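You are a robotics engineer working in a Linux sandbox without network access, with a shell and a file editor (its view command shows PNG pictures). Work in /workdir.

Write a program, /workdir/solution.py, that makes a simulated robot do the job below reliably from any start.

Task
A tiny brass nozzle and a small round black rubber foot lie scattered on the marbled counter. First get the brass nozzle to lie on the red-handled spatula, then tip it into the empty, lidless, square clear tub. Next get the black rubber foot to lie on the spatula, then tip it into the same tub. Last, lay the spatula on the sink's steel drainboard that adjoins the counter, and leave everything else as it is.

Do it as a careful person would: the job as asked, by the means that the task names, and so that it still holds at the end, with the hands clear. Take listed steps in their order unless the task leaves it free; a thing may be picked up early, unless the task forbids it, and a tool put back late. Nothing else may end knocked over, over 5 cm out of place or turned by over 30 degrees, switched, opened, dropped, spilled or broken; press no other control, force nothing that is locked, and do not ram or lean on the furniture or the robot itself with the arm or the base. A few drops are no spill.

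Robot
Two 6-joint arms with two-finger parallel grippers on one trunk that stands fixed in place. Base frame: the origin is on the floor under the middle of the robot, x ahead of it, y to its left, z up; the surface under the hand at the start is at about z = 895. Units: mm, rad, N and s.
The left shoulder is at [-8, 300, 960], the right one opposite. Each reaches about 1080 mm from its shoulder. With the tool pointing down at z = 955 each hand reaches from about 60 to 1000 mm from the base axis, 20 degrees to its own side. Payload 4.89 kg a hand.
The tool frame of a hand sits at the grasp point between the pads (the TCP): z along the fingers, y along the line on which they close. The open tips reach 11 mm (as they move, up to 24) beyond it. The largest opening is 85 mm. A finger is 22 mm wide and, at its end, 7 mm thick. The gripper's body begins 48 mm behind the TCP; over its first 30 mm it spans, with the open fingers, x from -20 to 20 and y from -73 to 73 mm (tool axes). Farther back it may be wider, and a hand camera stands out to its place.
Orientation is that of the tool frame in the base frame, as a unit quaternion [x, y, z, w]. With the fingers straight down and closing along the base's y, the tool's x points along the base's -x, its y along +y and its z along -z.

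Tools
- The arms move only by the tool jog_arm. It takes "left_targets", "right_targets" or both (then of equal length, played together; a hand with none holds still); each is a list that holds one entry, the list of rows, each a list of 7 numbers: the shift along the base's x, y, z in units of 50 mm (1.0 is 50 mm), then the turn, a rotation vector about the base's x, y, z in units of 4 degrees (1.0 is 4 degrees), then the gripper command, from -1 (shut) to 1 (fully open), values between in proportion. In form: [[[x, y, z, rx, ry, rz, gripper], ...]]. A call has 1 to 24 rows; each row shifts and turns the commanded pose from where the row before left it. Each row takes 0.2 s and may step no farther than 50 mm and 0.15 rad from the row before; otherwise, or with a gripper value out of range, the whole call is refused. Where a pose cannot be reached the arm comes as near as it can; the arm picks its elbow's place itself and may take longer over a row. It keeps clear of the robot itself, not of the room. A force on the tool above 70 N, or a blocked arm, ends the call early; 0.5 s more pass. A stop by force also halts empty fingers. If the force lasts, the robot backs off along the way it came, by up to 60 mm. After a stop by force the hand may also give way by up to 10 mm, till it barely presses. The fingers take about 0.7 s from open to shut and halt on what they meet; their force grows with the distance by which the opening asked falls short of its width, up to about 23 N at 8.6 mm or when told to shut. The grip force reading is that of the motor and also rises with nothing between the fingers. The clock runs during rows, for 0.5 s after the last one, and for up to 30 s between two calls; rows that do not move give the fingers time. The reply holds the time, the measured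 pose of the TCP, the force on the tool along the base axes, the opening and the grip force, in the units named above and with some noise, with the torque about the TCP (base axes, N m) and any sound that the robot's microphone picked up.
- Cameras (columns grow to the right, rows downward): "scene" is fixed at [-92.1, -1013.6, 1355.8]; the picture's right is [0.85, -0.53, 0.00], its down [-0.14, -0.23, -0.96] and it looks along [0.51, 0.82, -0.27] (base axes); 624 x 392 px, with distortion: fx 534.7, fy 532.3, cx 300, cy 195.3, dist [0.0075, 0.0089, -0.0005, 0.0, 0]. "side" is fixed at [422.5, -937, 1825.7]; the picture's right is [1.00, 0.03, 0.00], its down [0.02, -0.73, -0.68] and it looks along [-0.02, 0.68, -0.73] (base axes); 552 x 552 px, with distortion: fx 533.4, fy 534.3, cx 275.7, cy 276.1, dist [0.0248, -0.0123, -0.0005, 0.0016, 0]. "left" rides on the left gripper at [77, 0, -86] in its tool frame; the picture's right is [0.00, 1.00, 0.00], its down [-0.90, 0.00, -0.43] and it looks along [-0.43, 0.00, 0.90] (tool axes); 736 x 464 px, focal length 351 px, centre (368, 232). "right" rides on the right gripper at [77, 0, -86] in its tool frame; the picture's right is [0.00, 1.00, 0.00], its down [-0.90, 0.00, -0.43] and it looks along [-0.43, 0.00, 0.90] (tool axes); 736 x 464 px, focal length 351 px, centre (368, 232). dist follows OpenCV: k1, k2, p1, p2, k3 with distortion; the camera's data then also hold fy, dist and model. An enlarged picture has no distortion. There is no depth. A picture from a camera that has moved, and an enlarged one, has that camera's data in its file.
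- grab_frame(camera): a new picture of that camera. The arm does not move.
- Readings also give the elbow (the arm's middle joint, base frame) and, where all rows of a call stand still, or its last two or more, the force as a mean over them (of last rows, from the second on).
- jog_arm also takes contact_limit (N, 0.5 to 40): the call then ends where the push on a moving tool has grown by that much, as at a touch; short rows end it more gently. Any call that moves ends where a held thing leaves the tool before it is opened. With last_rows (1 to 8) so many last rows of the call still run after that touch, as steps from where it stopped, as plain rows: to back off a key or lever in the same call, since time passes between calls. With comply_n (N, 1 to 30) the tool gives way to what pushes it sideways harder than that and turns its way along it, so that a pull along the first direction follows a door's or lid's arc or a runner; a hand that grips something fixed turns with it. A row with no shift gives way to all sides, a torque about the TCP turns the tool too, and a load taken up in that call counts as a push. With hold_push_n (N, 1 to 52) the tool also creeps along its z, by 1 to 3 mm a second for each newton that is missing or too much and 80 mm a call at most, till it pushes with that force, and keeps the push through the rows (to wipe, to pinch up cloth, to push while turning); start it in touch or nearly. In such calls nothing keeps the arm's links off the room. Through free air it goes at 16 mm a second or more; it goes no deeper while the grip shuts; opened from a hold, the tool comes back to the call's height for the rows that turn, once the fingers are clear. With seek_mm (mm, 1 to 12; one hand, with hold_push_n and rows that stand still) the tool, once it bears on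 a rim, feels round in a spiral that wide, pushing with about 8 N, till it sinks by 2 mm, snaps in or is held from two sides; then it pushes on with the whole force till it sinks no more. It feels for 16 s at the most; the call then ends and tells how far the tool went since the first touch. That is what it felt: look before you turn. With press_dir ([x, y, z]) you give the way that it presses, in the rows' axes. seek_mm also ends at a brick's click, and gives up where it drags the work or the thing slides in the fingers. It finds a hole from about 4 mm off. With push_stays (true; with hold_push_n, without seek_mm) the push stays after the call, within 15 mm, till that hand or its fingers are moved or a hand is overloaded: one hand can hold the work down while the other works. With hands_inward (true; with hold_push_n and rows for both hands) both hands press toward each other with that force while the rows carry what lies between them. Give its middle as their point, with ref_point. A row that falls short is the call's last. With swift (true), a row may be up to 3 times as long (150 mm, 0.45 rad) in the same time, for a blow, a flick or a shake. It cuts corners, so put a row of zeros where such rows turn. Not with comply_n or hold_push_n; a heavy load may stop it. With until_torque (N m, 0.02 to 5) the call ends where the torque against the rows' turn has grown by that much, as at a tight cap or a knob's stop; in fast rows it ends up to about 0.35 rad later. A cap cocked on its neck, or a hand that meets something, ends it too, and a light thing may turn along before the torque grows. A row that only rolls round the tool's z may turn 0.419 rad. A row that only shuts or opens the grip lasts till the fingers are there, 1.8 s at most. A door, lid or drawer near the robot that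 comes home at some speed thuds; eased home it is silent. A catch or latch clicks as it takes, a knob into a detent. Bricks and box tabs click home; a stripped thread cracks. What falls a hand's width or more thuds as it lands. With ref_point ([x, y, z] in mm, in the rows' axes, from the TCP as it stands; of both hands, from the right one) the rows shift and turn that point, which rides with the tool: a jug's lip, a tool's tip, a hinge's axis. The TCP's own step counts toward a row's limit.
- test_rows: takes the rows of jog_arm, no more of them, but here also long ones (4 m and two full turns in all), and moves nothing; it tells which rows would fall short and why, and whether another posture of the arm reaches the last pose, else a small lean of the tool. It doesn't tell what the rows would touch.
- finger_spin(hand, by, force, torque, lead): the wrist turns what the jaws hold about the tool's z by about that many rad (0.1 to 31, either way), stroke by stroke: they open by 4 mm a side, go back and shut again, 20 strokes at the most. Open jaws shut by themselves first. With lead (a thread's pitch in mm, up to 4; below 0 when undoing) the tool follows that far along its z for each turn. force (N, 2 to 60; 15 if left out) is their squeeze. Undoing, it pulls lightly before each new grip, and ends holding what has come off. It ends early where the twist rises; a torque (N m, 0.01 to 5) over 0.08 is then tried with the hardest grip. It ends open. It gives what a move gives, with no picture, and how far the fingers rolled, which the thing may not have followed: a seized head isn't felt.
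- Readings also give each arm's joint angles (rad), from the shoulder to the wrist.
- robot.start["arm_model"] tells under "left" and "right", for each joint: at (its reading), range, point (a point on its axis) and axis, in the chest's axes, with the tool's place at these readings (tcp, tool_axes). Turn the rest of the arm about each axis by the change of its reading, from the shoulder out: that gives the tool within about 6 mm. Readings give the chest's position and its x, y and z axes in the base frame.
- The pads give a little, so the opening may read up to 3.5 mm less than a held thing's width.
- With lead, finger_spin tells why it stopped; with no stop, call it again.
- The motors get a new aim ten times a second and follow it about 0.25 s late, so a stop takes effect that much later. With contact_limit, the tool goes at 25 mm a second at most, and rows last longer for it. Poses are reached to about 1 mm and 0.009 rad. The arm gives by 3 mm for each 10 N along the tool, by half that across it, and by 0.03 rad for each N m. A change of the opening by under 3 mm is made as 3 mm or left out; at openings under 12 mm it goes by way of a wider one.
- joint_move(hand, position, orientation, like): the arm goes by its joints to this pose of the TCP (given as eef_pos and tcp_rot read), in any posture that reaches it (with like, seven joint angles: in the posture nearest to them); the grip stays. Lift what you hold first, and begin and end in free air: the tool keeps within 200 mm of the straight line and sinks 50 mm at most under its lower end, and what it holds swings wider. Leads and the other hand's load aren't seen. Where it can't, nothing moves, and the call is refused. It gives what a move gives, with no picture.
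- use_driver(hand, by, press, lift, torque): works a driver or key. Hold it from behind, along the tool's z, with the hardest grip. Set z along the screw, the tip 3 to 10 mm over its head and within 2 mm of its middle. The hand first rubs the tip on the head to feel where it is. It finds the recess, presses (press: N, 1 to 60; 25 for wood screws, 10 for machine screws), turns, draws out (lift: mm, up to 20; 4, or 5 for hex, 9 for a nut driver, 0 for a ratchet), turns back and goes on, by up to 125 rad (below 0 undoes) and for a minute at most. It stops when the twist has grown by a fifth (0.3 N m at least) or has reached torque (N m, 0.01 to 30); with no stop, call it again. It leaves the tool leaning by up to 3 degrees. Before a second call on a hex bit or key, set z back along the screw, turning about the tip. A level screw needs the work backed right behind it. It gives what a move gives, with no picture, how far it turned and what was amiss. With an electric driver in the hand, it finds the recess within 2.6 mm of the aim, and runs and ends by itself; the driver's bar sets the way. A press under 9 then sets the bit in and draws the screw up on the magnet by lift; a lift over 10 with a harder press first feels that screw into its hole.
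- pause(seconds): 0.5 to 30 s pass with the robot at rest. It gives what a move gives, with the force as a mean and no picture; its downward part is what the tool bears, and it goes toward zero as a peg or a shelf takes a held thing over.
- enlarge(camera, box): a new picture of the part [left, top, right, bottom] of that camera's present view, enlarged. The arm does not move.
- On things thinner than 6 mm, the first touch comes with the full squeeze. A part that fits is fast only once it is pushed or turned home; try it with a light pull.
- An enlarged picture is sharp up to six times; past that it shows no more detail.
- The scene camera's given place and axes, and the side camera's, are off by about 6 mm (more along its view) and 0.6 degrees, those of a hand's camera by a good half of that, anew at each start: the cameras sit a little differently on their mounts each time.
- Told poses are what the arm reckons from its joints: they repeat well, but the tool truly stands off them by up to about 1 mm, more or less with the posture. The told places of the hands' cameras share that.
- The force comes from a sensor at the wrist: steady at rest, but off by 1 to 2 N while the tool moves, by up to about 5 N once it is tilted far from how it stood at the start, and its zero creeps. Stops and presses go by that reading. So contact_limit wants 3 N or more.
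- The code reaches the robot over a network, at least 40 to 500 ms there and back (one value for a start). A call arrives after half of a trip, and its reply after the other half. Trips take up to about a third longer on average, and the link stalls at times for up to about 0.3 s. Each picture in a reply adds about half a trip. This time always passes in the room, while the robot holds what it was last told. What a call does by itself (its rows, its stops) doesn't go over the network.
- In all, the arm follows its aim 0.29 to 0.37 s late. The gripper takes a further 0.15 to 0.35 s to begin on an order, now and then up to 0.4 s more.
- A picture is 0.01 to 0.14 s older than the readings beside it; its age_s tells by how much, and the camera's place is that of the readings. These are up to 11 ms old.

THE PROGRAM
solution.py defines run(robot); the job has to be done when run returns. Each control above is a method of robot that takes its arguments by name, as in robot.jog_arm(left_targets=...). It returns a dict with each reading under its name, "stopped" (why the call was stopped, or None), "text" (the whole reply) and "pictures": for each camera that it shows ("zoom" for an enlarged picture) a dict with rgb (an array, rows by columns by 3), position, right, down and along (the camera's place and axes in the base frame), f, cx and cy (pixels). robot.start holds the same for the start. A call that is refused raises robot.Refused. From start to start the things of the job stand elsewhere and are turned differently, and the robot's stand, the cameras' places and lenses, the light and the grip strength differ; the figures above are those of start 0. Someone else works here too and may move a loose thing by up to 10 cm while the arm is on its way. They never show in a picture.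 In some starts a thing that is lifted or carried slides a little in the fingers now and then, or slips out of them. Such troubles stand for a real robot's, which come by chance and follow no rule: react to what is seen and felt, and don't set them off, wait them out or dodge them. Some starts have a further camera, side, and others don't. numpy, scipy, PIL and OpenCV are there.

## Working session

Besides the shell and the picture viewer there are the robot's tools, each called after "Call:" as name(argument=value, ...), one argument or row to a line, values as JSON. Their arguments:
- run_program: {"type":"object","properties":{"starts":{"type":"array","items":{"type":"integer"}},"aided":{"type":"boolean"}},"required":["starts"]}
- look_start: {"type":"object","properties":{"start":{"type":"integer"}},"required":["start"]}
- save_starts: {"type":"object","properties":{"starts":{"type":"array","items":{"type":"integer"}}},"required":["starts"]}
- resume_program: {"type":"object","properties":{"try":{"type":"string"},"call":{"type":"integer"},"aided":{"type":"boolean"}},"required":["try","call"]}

Start 0 reads:
clock: 0.0
left_eef_pos: [378.2, 86.2, 1304.7]
left_tcp_rot: [0.001, 1.0, 0.0, -0.001]
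left_ft_force: [0.0, 0.0, 0.0]
left_wrist_torque: [0.0, 0.0, 0.0]
left_gripper_width: 85.2
left_gripper_force: 0.1
left_joint angles: [0.513, -0.037, 0.0, 1.182, 1.143, 1.571, 0.513]
left_elbow: [43.1, 421.9, 1385.0]
right_eef_pos: [319.1, -220.2, 1316.4]
right_tcp_rot: [0.0, 1.0, 0.0, 0.0]
right_ft_force: [0.0, 0.0, 0.0]
right_wrist_torque: [0.0, 0.0, 0.0]
right_gripper_width: 85.2
right_gripper_force: 0.1
right_joint angles: [0.236, -0.335, 0.0, 1.379, 1.044, 1.571, 0.236]
right_elbow: [-77.9, -445.9, 1361.1]
chest position: [-0.0, 0.1, 959.9]
chest axes: [[1.0, -0.0004, 0.0], [0.0004, 1.0, 0.0], [0.0, 0.0, 1.0]]
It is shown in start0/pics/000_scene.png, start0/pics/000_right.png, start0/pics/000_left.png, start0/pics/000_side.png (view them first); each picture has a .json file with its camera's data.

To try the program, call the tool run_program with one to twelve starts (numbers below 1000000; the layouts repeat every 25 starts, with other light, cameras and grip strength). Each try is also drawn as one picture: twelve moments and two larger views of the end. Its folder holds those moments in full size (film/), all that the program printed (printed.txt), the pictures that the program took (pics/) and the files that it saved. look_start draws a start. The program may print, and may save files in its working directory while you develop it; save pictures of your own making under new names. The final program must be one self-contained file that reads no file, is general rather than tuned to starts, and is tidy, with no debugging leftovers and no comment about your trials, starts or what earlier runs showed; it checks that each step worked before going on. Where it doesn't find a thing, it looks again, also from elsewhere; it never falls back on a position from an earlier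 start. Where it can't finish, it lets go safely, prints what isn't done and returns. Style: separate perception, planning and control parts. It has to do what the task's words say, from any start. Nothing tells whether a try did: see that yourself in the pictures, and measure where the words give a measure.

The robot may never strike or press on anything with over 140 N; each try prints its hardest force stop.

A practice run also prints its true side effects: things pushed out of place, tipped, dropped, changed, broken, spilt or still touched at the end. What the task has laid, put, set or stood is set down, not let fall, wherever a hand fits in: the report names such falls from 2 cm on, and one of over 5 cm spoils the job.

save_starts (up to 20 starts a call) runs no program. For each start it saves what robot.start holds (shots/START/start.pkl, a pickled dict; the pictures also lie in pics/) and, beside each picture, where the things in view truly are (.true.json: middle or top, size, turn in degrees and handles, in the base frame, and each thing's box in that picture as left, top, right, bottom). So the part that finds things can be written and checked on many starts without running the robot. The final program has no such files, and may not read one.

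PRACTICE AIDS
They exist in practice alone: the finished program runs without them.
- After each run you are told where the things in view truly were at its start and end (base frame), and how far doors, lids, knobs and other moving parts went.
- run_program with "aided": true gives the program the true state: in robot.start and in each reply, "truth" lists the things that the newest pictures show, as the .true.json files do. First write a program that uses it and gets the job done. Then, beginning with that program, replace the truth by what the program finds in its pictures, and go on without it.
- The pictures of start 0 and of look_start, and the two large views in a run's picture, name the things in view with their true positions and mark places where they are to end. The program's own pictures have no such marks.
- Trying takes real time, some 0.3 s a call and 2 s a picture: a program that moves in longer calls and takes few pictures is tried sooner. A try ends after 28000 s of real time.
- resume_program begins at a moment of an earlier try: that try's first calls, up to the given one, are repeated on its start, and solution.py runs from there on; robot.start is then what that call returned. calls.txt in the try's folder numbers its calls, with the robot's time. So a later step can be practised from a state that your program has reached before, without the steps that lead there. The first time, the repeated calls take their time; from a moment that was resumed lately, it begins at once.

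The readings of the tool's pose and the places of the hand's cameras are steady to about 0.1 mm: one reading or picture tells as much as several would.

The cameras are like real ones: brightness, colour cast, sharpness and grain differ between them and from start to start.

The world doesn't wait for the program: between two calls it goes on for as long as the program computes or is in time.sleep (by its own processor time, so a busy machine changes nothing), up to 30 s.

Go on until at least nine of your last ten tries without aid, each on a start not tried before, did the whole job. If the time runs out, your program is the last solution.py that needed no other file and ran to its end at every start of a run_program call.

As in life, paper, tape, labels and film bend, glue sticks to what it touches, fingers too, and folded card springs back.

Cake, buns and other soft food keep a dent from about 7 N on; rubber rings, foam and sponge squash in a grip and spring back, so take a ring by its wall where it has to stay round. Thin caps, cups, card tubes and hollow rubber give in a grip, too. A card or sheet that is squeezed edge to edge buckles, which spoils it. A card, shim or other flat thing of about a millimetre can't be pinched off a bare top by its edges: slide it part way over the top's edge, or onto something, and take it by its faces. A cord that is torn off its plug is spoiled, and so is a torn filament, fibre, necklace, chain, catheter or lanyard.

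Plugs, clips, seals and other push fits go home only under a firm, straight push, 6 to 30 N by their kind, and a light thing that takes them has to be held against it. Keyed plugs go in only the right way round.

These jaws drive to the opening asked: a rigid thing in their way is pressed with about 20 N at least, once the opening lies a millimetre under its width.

```bash
cd /workdir; ls -laR . | head -50; cat start0/pics/*.json; nproc; free -g; python3 -c "import numpy, scipy, cv2, PIL; print(numpy.__version__, scipy.__version__, cv2.__version__, PIL.__version__)"
```

```text
.:
total 16
drwxr-xr-x  4 agent agent 4096 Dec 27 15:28 .
drwxr-xr-x 22 root  root  4096 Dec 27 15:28 ..
drwxr-xr-x  2 agent agent 4096 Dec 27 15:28 pics
drwxr-xr-x  3 agent agent 4096 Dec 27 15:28 start0

./pics:
total 8
drwxr-xr-x 2 agent agent 4096 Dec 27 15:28 .
drwxr-xr-x 4 agent agent 4096 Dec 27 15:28 ..

./start0:
total 12
drwxr-xr-x 3 agent agent 4096 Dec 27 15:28 .
drwxr-xr-x 4 agent agent 4096 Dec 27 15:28 ..
drwxr-xr-x 2 agent agent 4096 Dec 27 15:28 pics

./start0/pics:
total 1836
drwxr-xr-x 2 agent agent   4096 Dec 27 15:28 .
drwxr-xr-x 3 agent agent   4096 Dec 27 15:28 ..
-rw-r--r-- 1 agent agent    192 Jan  1  1970 000_left.json
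-rw-r--r-- 1 agent agent 527323 Jan  1  1970 000_left.png
-rw-r--r-- 1 agent agent    189 Jan  1  1970 000_right.json
-rw-r--r-- 1 agent agent 485890 Jan  1  1970 000_right.png
-rw-r--r-- 1 agent agent    270 Jan  1  1970 000_scene.json
-rw-r--r-- 1 agent agent 383557 Jan  1  1970 000_scene.png
-rw-r--r-- 1 agent agent    274 Jan  1  1970 000_side.json
-rw-r--r-- 1 agent agent 450929 Jan  1  1970 000_side.png
{"position": [302.9, 86.7, 1390.1], "right": [0.0002, 1.0, 0.0008], "down": [0.9031, -0.0005, 0.4294], "along": [0.4294, 0.0006, -0.9031], "f": 351.3, "cx": 368.0, "cy": 232.0, "age_s": 0.048}{"position": [242.2, -221.3, 1402.8], "right": [-0.0, 1.0, -0.0001], "down": [0.9027, 0.0, 0.4303], "along": [0.4303, -0.0002, -0.9027], "f": 351.3, "cx": 368.0, "cy": 232.0, "age_s": 0.05}{"position": [-92.1, -1013.6, 1355.8], "right": [0.8498, -0.5271, 0.0], "down": [-0.1439, -0.232, -0.962], "along": [0.5071, 0.8175, -0.273], "f": 534.7, "cx": 300.0, "cy": 195.3, "fy": 532.3, "dist": [0.0075, 0.0089, -0.0005, 0.0, 0], "model": "radial", "age_s": 0.047}{"position": [422.5, -937.0, 1825.7], "right": [0.9997, 0.0258, 0.0], "down": [0.019, -0.7338, -0.6791], "along": [-0.0175, 0.6789, -0.7341], "f": 533.4, "cx": 275.7, "cy": 276.1, "fy": 534.3, "dist": [0.0248, -0.0123, -0.0005, 0.0016, 0], "model": "radial", "age_s": 0.051}2
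               total        used        free      shared  buff/cache   available
Mem:               3           0           3           0           0           3
Swap:              0           0           0
2.3.5 1.16.1 4.12.0 12.3.0
```

View /workdir/start0/pics/000_scene.png

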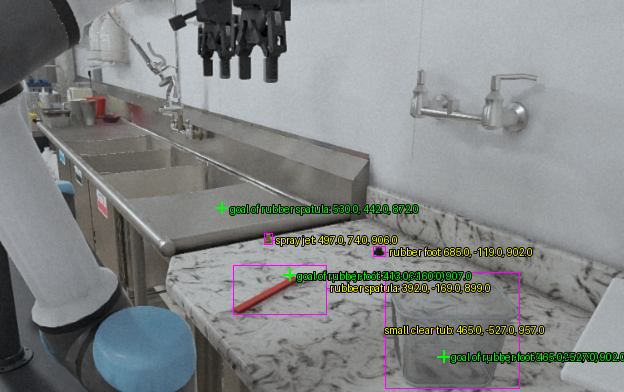

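View /workdir/start0/pics/000_right.png

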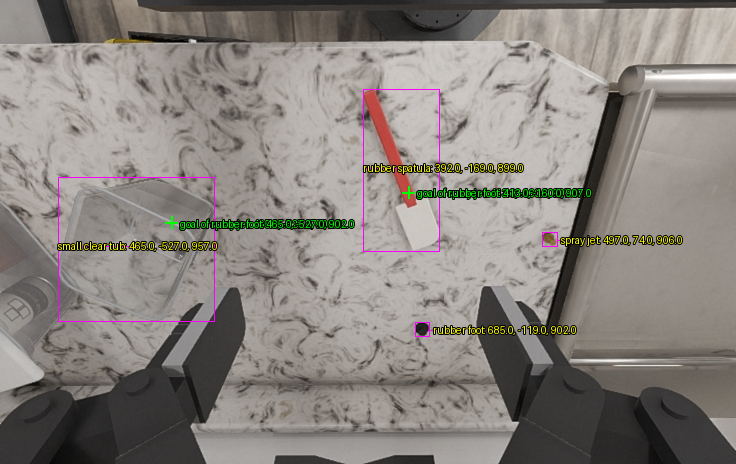

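View /workdir/start0/pics/000_left.png

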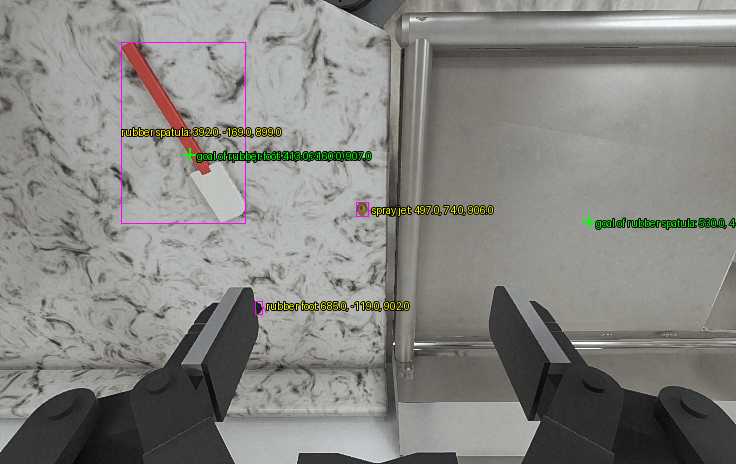

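View /workdir/start0/pics/000_side.png

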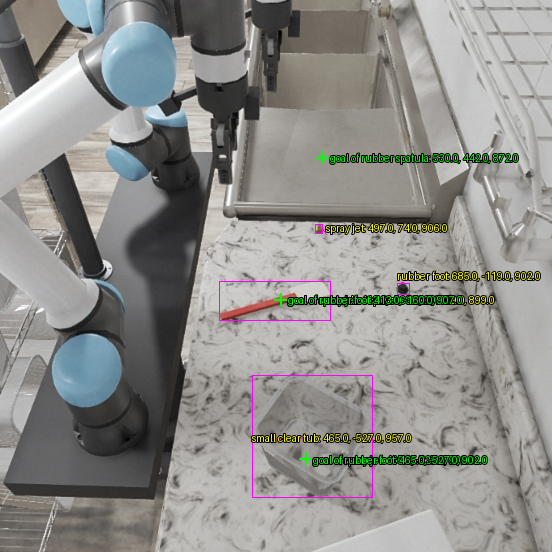

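Call:
save_starts(
  starts=[0,1,2,3,4,5,6,7,8,9,10,11,12,13,14,15,16,17,18,19],
)

```text
shots/0: start.pkl, pics/000_scene.true.json, pics/000_right.true.json, pics/000_left.true.json, pics/000_side.true.json
shots/1: start.pkl, pics/000_scene.true.json, pics/000_right.true.json, pics/000_left.true.json, pics/000_side.true.json
shots/2: start.pkl, pics/000_scene.true.json, pics/000_right.true.json, pics/000_left.true.json, pics/000_side.true.json
shots/3: start.pkl, pics/000_scene.true.json, pics/000_right.true.json, pics/000_left.true.json, pics/000_side.true.json
shots/4: start.pkl, pics/000_scene.true.json, pics/000_right.true.json, pics/000_left.true.json, pics/000_side.true.json
shots/5: start.pkl, pics/000_scene.true.json, pics/000_right.true.json, pics/000_left.true.json, pics/000_side.true.json
shots/6: start.pkl, pics/000_scene.true.json, pics/000_right.true.json, pics/000_left.true.json, pics/000_side.true.json
shots/7: start.pkl, pics/000_scene.true.json, pics/000_right.true.json, pics/000_left.true.json, pics/000_side.true.json
shots/8: start.pkl, pics/000_scene.true.json, pics/000_right.true.json, pics/000_left.true.json, pics/000_side.true.json
shots/9: start.pkl, pics/000_scene.true.json, pics/000_right.true.json, pics/000_left.true.json, pics/000_side.true.json
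shots/10: start.pkl, pics/000_scene.true.json, pics/000_right.true.json, pics/000_left.true.json, pics/000_side.true.json
shots/11: start.pkl, pics/000_scene.true.json, pics/000_right.true.json, pics/000_left.true.json, pics/000_side.true.json
shots/12: start.pkl, pics/000_scene.true.json, pics/000_right.true.json, pics/000_left.true.json, pics/000_side.true.json
shots/13: start.pkl, pics/000_scene.true.json, pics/000_right.true.json, pics/000_left.true.json, pics/000_side.true.json
shots/14: start.pkl, pics/000_scene.true.json, pics/000_right.true.json, pics/000_left.true.json, pics/000_side.true.json
shots/15: start.pkl, pics/000_scene.true.json, pics/000_right.true.json, pics/000_left.true.json, pics/000_side.true.json
shots/16: start.pkl, pics/000_scene.true.json, pics/000_right.true.json, pics/000_left.true.json, pics/000_side.true.json
shots/17: start.pkl, pics/000_scene.true.json, pics/000_right.true.json, pics/000_left.true.json, pics/000_side.true.json
shots/18: start.pkl, pics/000_scene.true.json, pics/000_right.true.json, pics/000_left.true.json, pics/000_side.true.json
shots/19: start.pkl, pics/000_scene.true.json, pics/000_right.true.json, pics/000_left.true.json, pics/000_side.true.json
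```

```bash
cd /workdir; ls -la shots/0 shots/0/pics; cat shots/0/pics/*.true.json; python3 -c "
import pickle
d=pickle.load(open('shots/0/start.pkl','rb'))
for k,v in d.items():
    if k=='pictures':
        for c,p in v.items(): print(c,{a:(b if a!='rgb' else b.shape) for a,b in p.items()})
    else: print(k,':',v)
"
```

```text
shots/0:
total 3628
drwxr-xr-x  3 agent agent    4096 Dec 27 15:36 .
drwxr-xr-x 22 agent agent    4096 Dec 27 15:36 ..
drwxr-xr-x  2 agent agent    4096 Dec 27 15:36 pics
-rw-r--r--  1 agent agent 3702242 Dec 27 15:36 start.pkl

shots/0/pics:
total 1852
drwxr-xr-x 2 agent agent   4096 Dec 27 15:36 .
drwxr-xr-x 3 agent agent   4096 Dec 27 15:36 ..
-rw-r--r-- 1 agent agent    192 Jan  1  1970 000_left.json
-rw-r--r-- 1 agent agent 533540 Jan  1  1970 000_left.png
-rw-r--r-- 1 agent agent    791 Jan  1  1970 000_left.true.json
-rw-r--r-- 1 agent agent    189 Jan  1  1970 000_right.json
-rw-r--r-- 1 agent agent 480427 Jan  1  1970 000_right.png
-rw-r--r-- 1 agent agent    819 Jan  1  1970 000_right.true.json
-rw-r--r-- 1 agent agent    270 Jan  1  1970 000_scene.json
-rw-r--r-- 1 agent agent 386192 Jan  1  1970 000_scene.png
-rw-r--r-- 1 agent agent    821 Jan  1  1970 000_scene.true.json
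-rw-r--r-- 1 agent agent    274 Jan  1  1970 000_side.json
-rw-r--r-- 1 agent agent 443541 Jan  1  1970 000_side.png
-rw-r--r-- 1 agent agent    821 Jan  1  1970 000_side.true.json
{"time_s": 0.0, "things": [{"name": "spray jet", "centre": [497.0, 74.0, 906.0], "size": [18.0, 18.0, 22.0], "yaw": -58.0, "tilt": 0, "foot_top_z": [895.0, 917.0], "box": [356, 202, 368, 216]}, {"name": "rubber spatula", "centre": [392.0, -169.0, 899.0], "size": [255.0, 52.0, 9.0], "yaw": 22.0, "tilt": 0, "foot_top_z": [895.0, 904.0], "box": [121, 42, 245, 223]}, {"name": "small clear tub", "centre": [465.0, -527.0, 957.0], "size": [164.0, 140.0, 125.0], "yaw": -31.0, "tilt": 0, "foot_top_z": [895.0, 1020.0]}, {"name": "rubber foot", "centre": [685.0, -119.0, 902.0], "size": [28.0, 28.0, 14.0], "yaw": -106.0, "tilt": 0, "foot_top_z": [895.0, 909.0], "box": [255, 301, 262, 314]}, {"name": "clean side drainboard", "top": [530.0, 442.0, 872.0], "size": [420.0, 505.0], "yaw": 180.0}]}{"time_s": 0.0, "things": [{"name": "spray jet", "centre": [497.0, 74.0, 906.0], "size": [18.0, 18.0, 22.0], "yaw": -58.0, "tilt": 0, "foot_top_z": [895.0, 917.0], "box": [542, 232, 557, 246]}, {"name": "rubber spatula", "centre": [392.0, -169.0, 899.0], "size": [255.0, 52.0, 9.0], "yaw": 22.0, "tilt": 0, "foot_top_z": [895.0, 904.0], "box": [363, 89, 439, 251]}, {"name": "small clear tub", "centre": [465.0, -527.0, 957.0], "size": [164.0, 140.0, 125.0], "yaw": -31.0, "tilt": 0, "foot_top_z": [895.0, 1020.0], "box": [58, 177, 214, 321]}, {"name": "rubber foot", "centre": [685.0, -119.0, 902.0], "size": [28.0, 28.0, 14.0], "yaw": -106.0, "tilt": 0, "foot_top_z": [895.0, 909.0], "box": [415, 322, 429, 336]}, {"name": "clean side drainboard", "top": [530.0, 442.0, 872.0], "size": [420.0, 505.0], "yaw": 180.0}]}{"time_s":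 0.0, "things": [{"name": "spray jet", "centre": [497.0, 74.0, 906.0], "size": [18.0, 18.0, 22.0], "yaw": -58.0, "tilt": 0, "foot_top_z": [895.0, 917.0], "box": [264, 233, 272, 244]}, {"name": "rubber spatula", "centre": [392.0, -169.0, 899.0], "size": [255.0, 52.0, 9.0], "yaw": 22.0, "tilt": 0, "foot_top_z": [895.0, 904.0], "box": [233, 265, 326, 314]}, {"name": "small clear tub", "centre": [465.0, -527.0, 957.0], "size": [164.0, 140.0, 125.0], "yaw": -31.0, "tilt": 0, "foot_top_z": [895.0, 1020.0], "box": [385, 272, 519, 388]}, {"name": "rubber foot", "centre": [685.0, -119.0, 902.0], "size": [28.0, 28.0, 14.0], "yaw": -106.0, "tilt": 0, "foot_top_z": [895.0, 909.0], "box": [373, 246, 385, 256]}, {"name": "clean side drainboard", "top": [530.0, 442.0, 872.0], "size": [420.0, 505.0], "yaw": 180.0}]}{"time_s": 0.0, "things": [{"name": "spray jet", "centre": [497.0, 74.0, 906.0], "size": [18.0, 18.0, 22.0], "yaw": -58.0, "tilt": 0, "foot_top_z": [895.0, 917.0], "box": [315, 224, 322, 233]}, {"name": "rubber spatula", "centre": [392.0, -169.0, 899.0], "size": [255.0, 52.0, 9.0], "yaw": 22.0, "tilt": 0, "foot_top_z": [895.0, 904.0], "box": [219, 281, 330, 320]}, {"name": "small clear tub", "centre": [465.0, -527.0, 957.0], "size": [164.0, 140.0, 125.0], "yaw": -31.0, "tilt": 0, "foot_top_z": [895.0, 1020.0], "box": [252, 375, 372, 497]}, {"name": "rubber foot", "centre": [685.0, -119.0, 902.0], "size": [28.0, 28.0, 14.0], "yaw": -106.0, "tilt": 0, "foot_top_z": [895.0, 909.0], "box": [397, 283, 409, 294]}, {"name": "clean side drainboard", "top": [530.0, 442.0, 872.0], "size": [420.0, 505.0], "yaw": 180.0}]}stopped : None
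text : clock: 0.0
left_eef_pos: [378.2, 86.2, 1304.7]
left_tcp_rot: [0.001, 1.0, 0.0, -0.001]
left_ft_force: [0.0, 0.0, 0.0]
left_wrist_torque: [0.0, 0.0, 0.0]
left_gripper_width: 85.2
left_gripper_force: 0.1
left_joint angles: [0.513, -0.037, 0.0, 1.182, 1.143, 1.571, 0.513]
left_elbow: [43.1, 421.9, 1385.0]
right_eef_pos: [319.1, -220.2, 1316.4]
right_tcp_rot: [0.0, 1.0, 0.0, 0.0]
right_ft_force: [0.0, 0.0, 0.0]
right_wrist_torque: [0.0, 0.0, 0.0]
right_gripper_width: 85.2
right_gripper_force: 0.1
right_joint angles: [0.236, -0.335, 0.0, 1.379, 1.044, 1.571, 0.236]
right_elbow: [-77.9, -445.9, 1361.1]
chest position: [-0.0, 0.1, 959.9]
chest axes: [[1.0, -0.0004, 0.0], [0.0004, 1.0, 0.0], [0.0, 0.0, 1.0]]
clock : 0.0
left_eef_pos : [378.2, 86.2, 1304.7]
left_tcp_rot : [0.001, 1.0, 0.0, -0.001]
left_ft_force : [0.0, 0.0, 0.0]
left_wrist_torque : [0.0, 0.0, 0.0]
left_gripper_width : 85.2
left_gripper_force : 0.1
left_joint angles : [0.513, -0.037, 0.0, 1.182, 1.143, 1.571, 0.513]
left_elbow : [43.1, 421.9, 1385.0]
right_eef_pos : [319.1, -220.2, 1316.4]
right_tcp_rot : [0.0, 1.0, 0.0, 0.0]
right_ft_force : [0.0, 0.0, 0.0]
right_wrist_torque : [0.0, 0.0, 0.0]
right_gripper_width : 85.2
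right_gripper_force : 0.1
right_joint angles : [0.236, -0.335, 0.0, 1.379, 1.044, 1.571, 0.236]
right_elbow : [-77.9, -445.9, 1361.1]
chest position : [-0.0, 0.1, 959.9]
chest axes : [[1.0, -0.0004, 0.0], [0.0004, 1.0, 0.0], [0.0, 0.0, 1.0]]
scene {'position': array([  -92.1, -1013.6,  1355.8]), 'right': array([ 0.8498, -0.5271,  0.    ]), 'down': array([-0.1439, -0.232 , -0.962 ]), 'along': array([ 0.5071,  0.8175, -0.273 ]), 'f': 534.7, 'cx': 300.0, 'cy': 195.3, 'fy': 532.3, 'dist': array([ 0.0075,  0.0089, -0.0005,  0.    ,  0.    ]), 'model': 'radial', 'age_s': 0.047, 'rgb': (392, 624, 3)}
right {'position': array([ 242.2, -221.3, 1402.8]), 'right': array([-0.e+00,  1.e+00, -1.e-04]), 'down': array([0.9027, 0.    , 0.4303]), 'along': array([ 4.303e-01, -2.000e-04, -9.027e-01]), 'f': 351.3, 'cx': 368.0, 'cy': 232.0, 'age_s': 0.05, 'rgb': (464, 736, 3)}
left {'position': array([ 302.9,   86.7, 1390.1]), 'right': array([2.e-04, 1.e+00, 8.e-04]), 'down': array([ 9.031e-01, -5.000e-04,  4.294e-01]), 'along': array([ 4.294e-01,  6.000e-04, -9.031e-01]), 'f': 351.3, 'cx': 368.0, 'cy': 232.0, 'age_s': 0.048, 'rgb': (464, 736, 3)}
side {'position': array([ 422.5, -937. , 1825.7]), 'right': array([0.9997, 0.0258, 0.    ]), 'down': array([ 0.019 , -0.7338, -0.6791]), 'along': array([-0.0175,  0.6789, -0.7341]), 'f': 533.4, 'cx': 275.7, 'cy': 276.1, 'fy': 534.3, 'dist': array([ 0.0248, -0.0123, -0.0005,  0.0016,  0.    ]), 'model': 'radial', 'age_s': 0.051, 'rgb': (552, 552, 3)}
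arm_model : {'left': {'at': [0.51382, -0.03683, 0.0, 1.18124, 1.14337, 1.57062, 0.51313], 'range': [[-2.96706, 2.96706], [-1.65806, 1.95477], [0.0, 0.0], [0.03491, 2.86234], [-1.15192, 4.76475], [-2.96706, 2.96706], [-3.05433, 3.05433]], 'point': [[60.0, 420.0, 0.0], [-7.8, 299.8, 0.0], [-7.8, 299.8, 0.0], [42.9, 421.6, 424.7], [353.8, 246.1, 586.8], [291.3, 135.5, 586.8], [378.3, 86.4, 486.7]], 'axis': [[0.0, 0.0, -1.0], [0.4916, 0.8708, 0.0], [0.0, 0.0, 0.0], [0.4916, 0.8708, 0.0], [-0.4916, -0.8708, 0.0], [0.8708, -0.4916, -0.001], [0.001, -0.0004, 1.0]], 'slides': [False, False, False, False, False, False, False], 'tcp': [378.2, 86.5, 344.7], 'tool_axes': [[-1.0, 0.0007, 0.001], [0.0007, 1.0, 0.0004], [-0.001, 0.0004, -1.0]]}, 'right': {'at': [0.23579, -0.33563, 0.0, 1.37916, 1.04336, 1.57149, 0.23579], 'range': [[-2.96706, 2.96706], [-1.65806, 1.95477], [0.0, 0.0], [0.03491, 2.86234], [-1.15192, 4.76475], [-2.96706, 2.96706], [-3.05433, 3.05433]], 'point': [[60.0, -420.0, 0.0], [27.8, -285.8, 0.0], [27.8, -285.8, 0.0], [-77.7, -445.9, 401.3], [251.7, -366.8, 598.5], [222.0, -243.3, 598.5], [319.3, -220.0, 498.5]], 'axis': [[0.0, 0.0, 1.0], [-0.2335, 0.9723, 0.0], [0.0, 0.0, 0.0], [-0.2335, 0.9723, 0.0], [0.2335, -0.9723, 0.0], [-0.9723, -0.2335, 0.0002], [0.0, -0.0007, -1.0]], 'slides': [False, False, False, False, False, False, False], 'tcp': [319.2, -220.1, 356.4], 'tool_axes': [[-1.0, 0.0001, 0.0], [0.0001, 1.0, -0.0007], [0.0, -0.0007, -1.0]]}}
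```

Call:
save_starts(
  starts=[20,21,22,23,24],
)

```text
shots/20: start.pkl, pics/000_scene.true.json, pics/000_right.true.json, pics/000_left.true.json, pics/000_side.true.json
shots/21: start.pkl, pics/000_scene.true.json, pics/000_right.true.json, pics/000_left.true.json, pics/000_side.true.json
shots/22: start.pkl, pics/000_scene.true.json, pics/000_right.true.json, pics/000_left.true.json, pics/000_side.true.json
shots/23: start.pkl, pics/000_scene.true.json, pics/000_right.true.json, pics/000_left.true.json, pics/000_side.true.json
shots/24: start.pkl, pics/000_scene.true.json, pics/000_right.true.json, pics/000_left.true.json, pics/000_side.true.json
```

```bash
cd /workdir; cat > summ.py <<'E'
import pickle, json, glob, sys
for s in sorted(int(p.split('/')[1]) for p in glob.glob('shots/*/start.pkl')):
    d=pickle.load(open(f'shots/{s}/start.pkl','rb'))
    t=json.load(open(f'shots/{s}/pics/000_right.true.json'))['things']
    print(s,'L',d['left_eef_pos'],'R',d['right_eef_pos'],'chest',d['chest position'], [k for k in ('scene','side') if k in d], d['right']['f'])
    for x in t: print('     ',x['name'],x.get('centre',x.get('top')),x['size'],x['yaw'],x.get('tilt'),x.get('foot_top_z'))
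E
python3 summ.py
```

```text
Traceback (most recent call last):
  File "/workdir/summ.py", line 5, in <module>
    print(s,'L',d['left_eef_pos'],'R',d['right_eef_pos'],'chest',d['chest position'], [k for k in ('scene','side') if k in d], d['right']['f'])
                                                                                                                               ~^^^^^^^^^
KeyError: 'right'
```

```bash
cd /workdir; sed -i "s/\[k for k in ('scene','side') if k in d\], d\['right'\]\['f'\]/list(d['pictures']), d['pictures']['right']['f']/" summ.py; python3 summ.py
```

```text
0 L [378.2, 86.2, 1304.7] R [319.1, -220.2, 1316.4] chest [-0.0, 0.1, 959.9] ['scene', 'right', 'left', 'side'] 351.3
      spray jet [497.0, 74.0, 906.0] [18.0, 18.0, 22.0] -58.0 0 [895.0, 917.0]
      rubber spatula [392.0, -169.0, 899.0] [255.0, 52.0, 9.0] 22.0 0 [895.0, 904.0]
      small clear tub [465.0, -527.0, 957.0] [164.0, 140.0, 125.0] -31.0 0 [895.0, 1020.0]
      rubber foot [685.0, -119.0, 902.0] [28.0, 28.0, 14.0] -106.0 0 [895.0, 909.0]
      clean side drainboard [530.0, 442.0, 872.0] [420.0, 505.0] 180.0 None None
1 L [388.2, 0.6, 1256.1] R [401.6, -391.4, 1251.9] chest [0.0, 0.0, 960.0] ['scene', 'right', 'left', 'side'] 351.3
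      spray jet [450.0, -222.0, 906.0] [18.0, 18.0, 22.0] 102.0 0 [895.0, 917.0]
      rubber spatula [391.0, -479.0, 899.0] [255.0, 52.0, 9.0] 99.0 0 [895.0, 904.0]
      small clear tub [596.0, -407.0, 957.0] [164.0, 140.0, 125.0] -140.0 0 [895.0, 1020.0]
      rubber foot [618.0, -214.0, 902.0] [28.0, 28.0, 14.0] 29.0 0 [895.0, 909.0]
      clean side drainboard [530.0, 392.0, 872.0] [420.0, 505.0] -180.0 None NoneTraceback (most recent call last):
  File "/workdir/summ.py", line 6, in <module>
    for x in t: print('     ',x['name'],x.get('centre',x.get('top')),x['size'],x['yaw'],x.get('tilt'),x.get('foot_top_z'))
                                                                     ~^^^^^^^^
KeyError: 'size'
```

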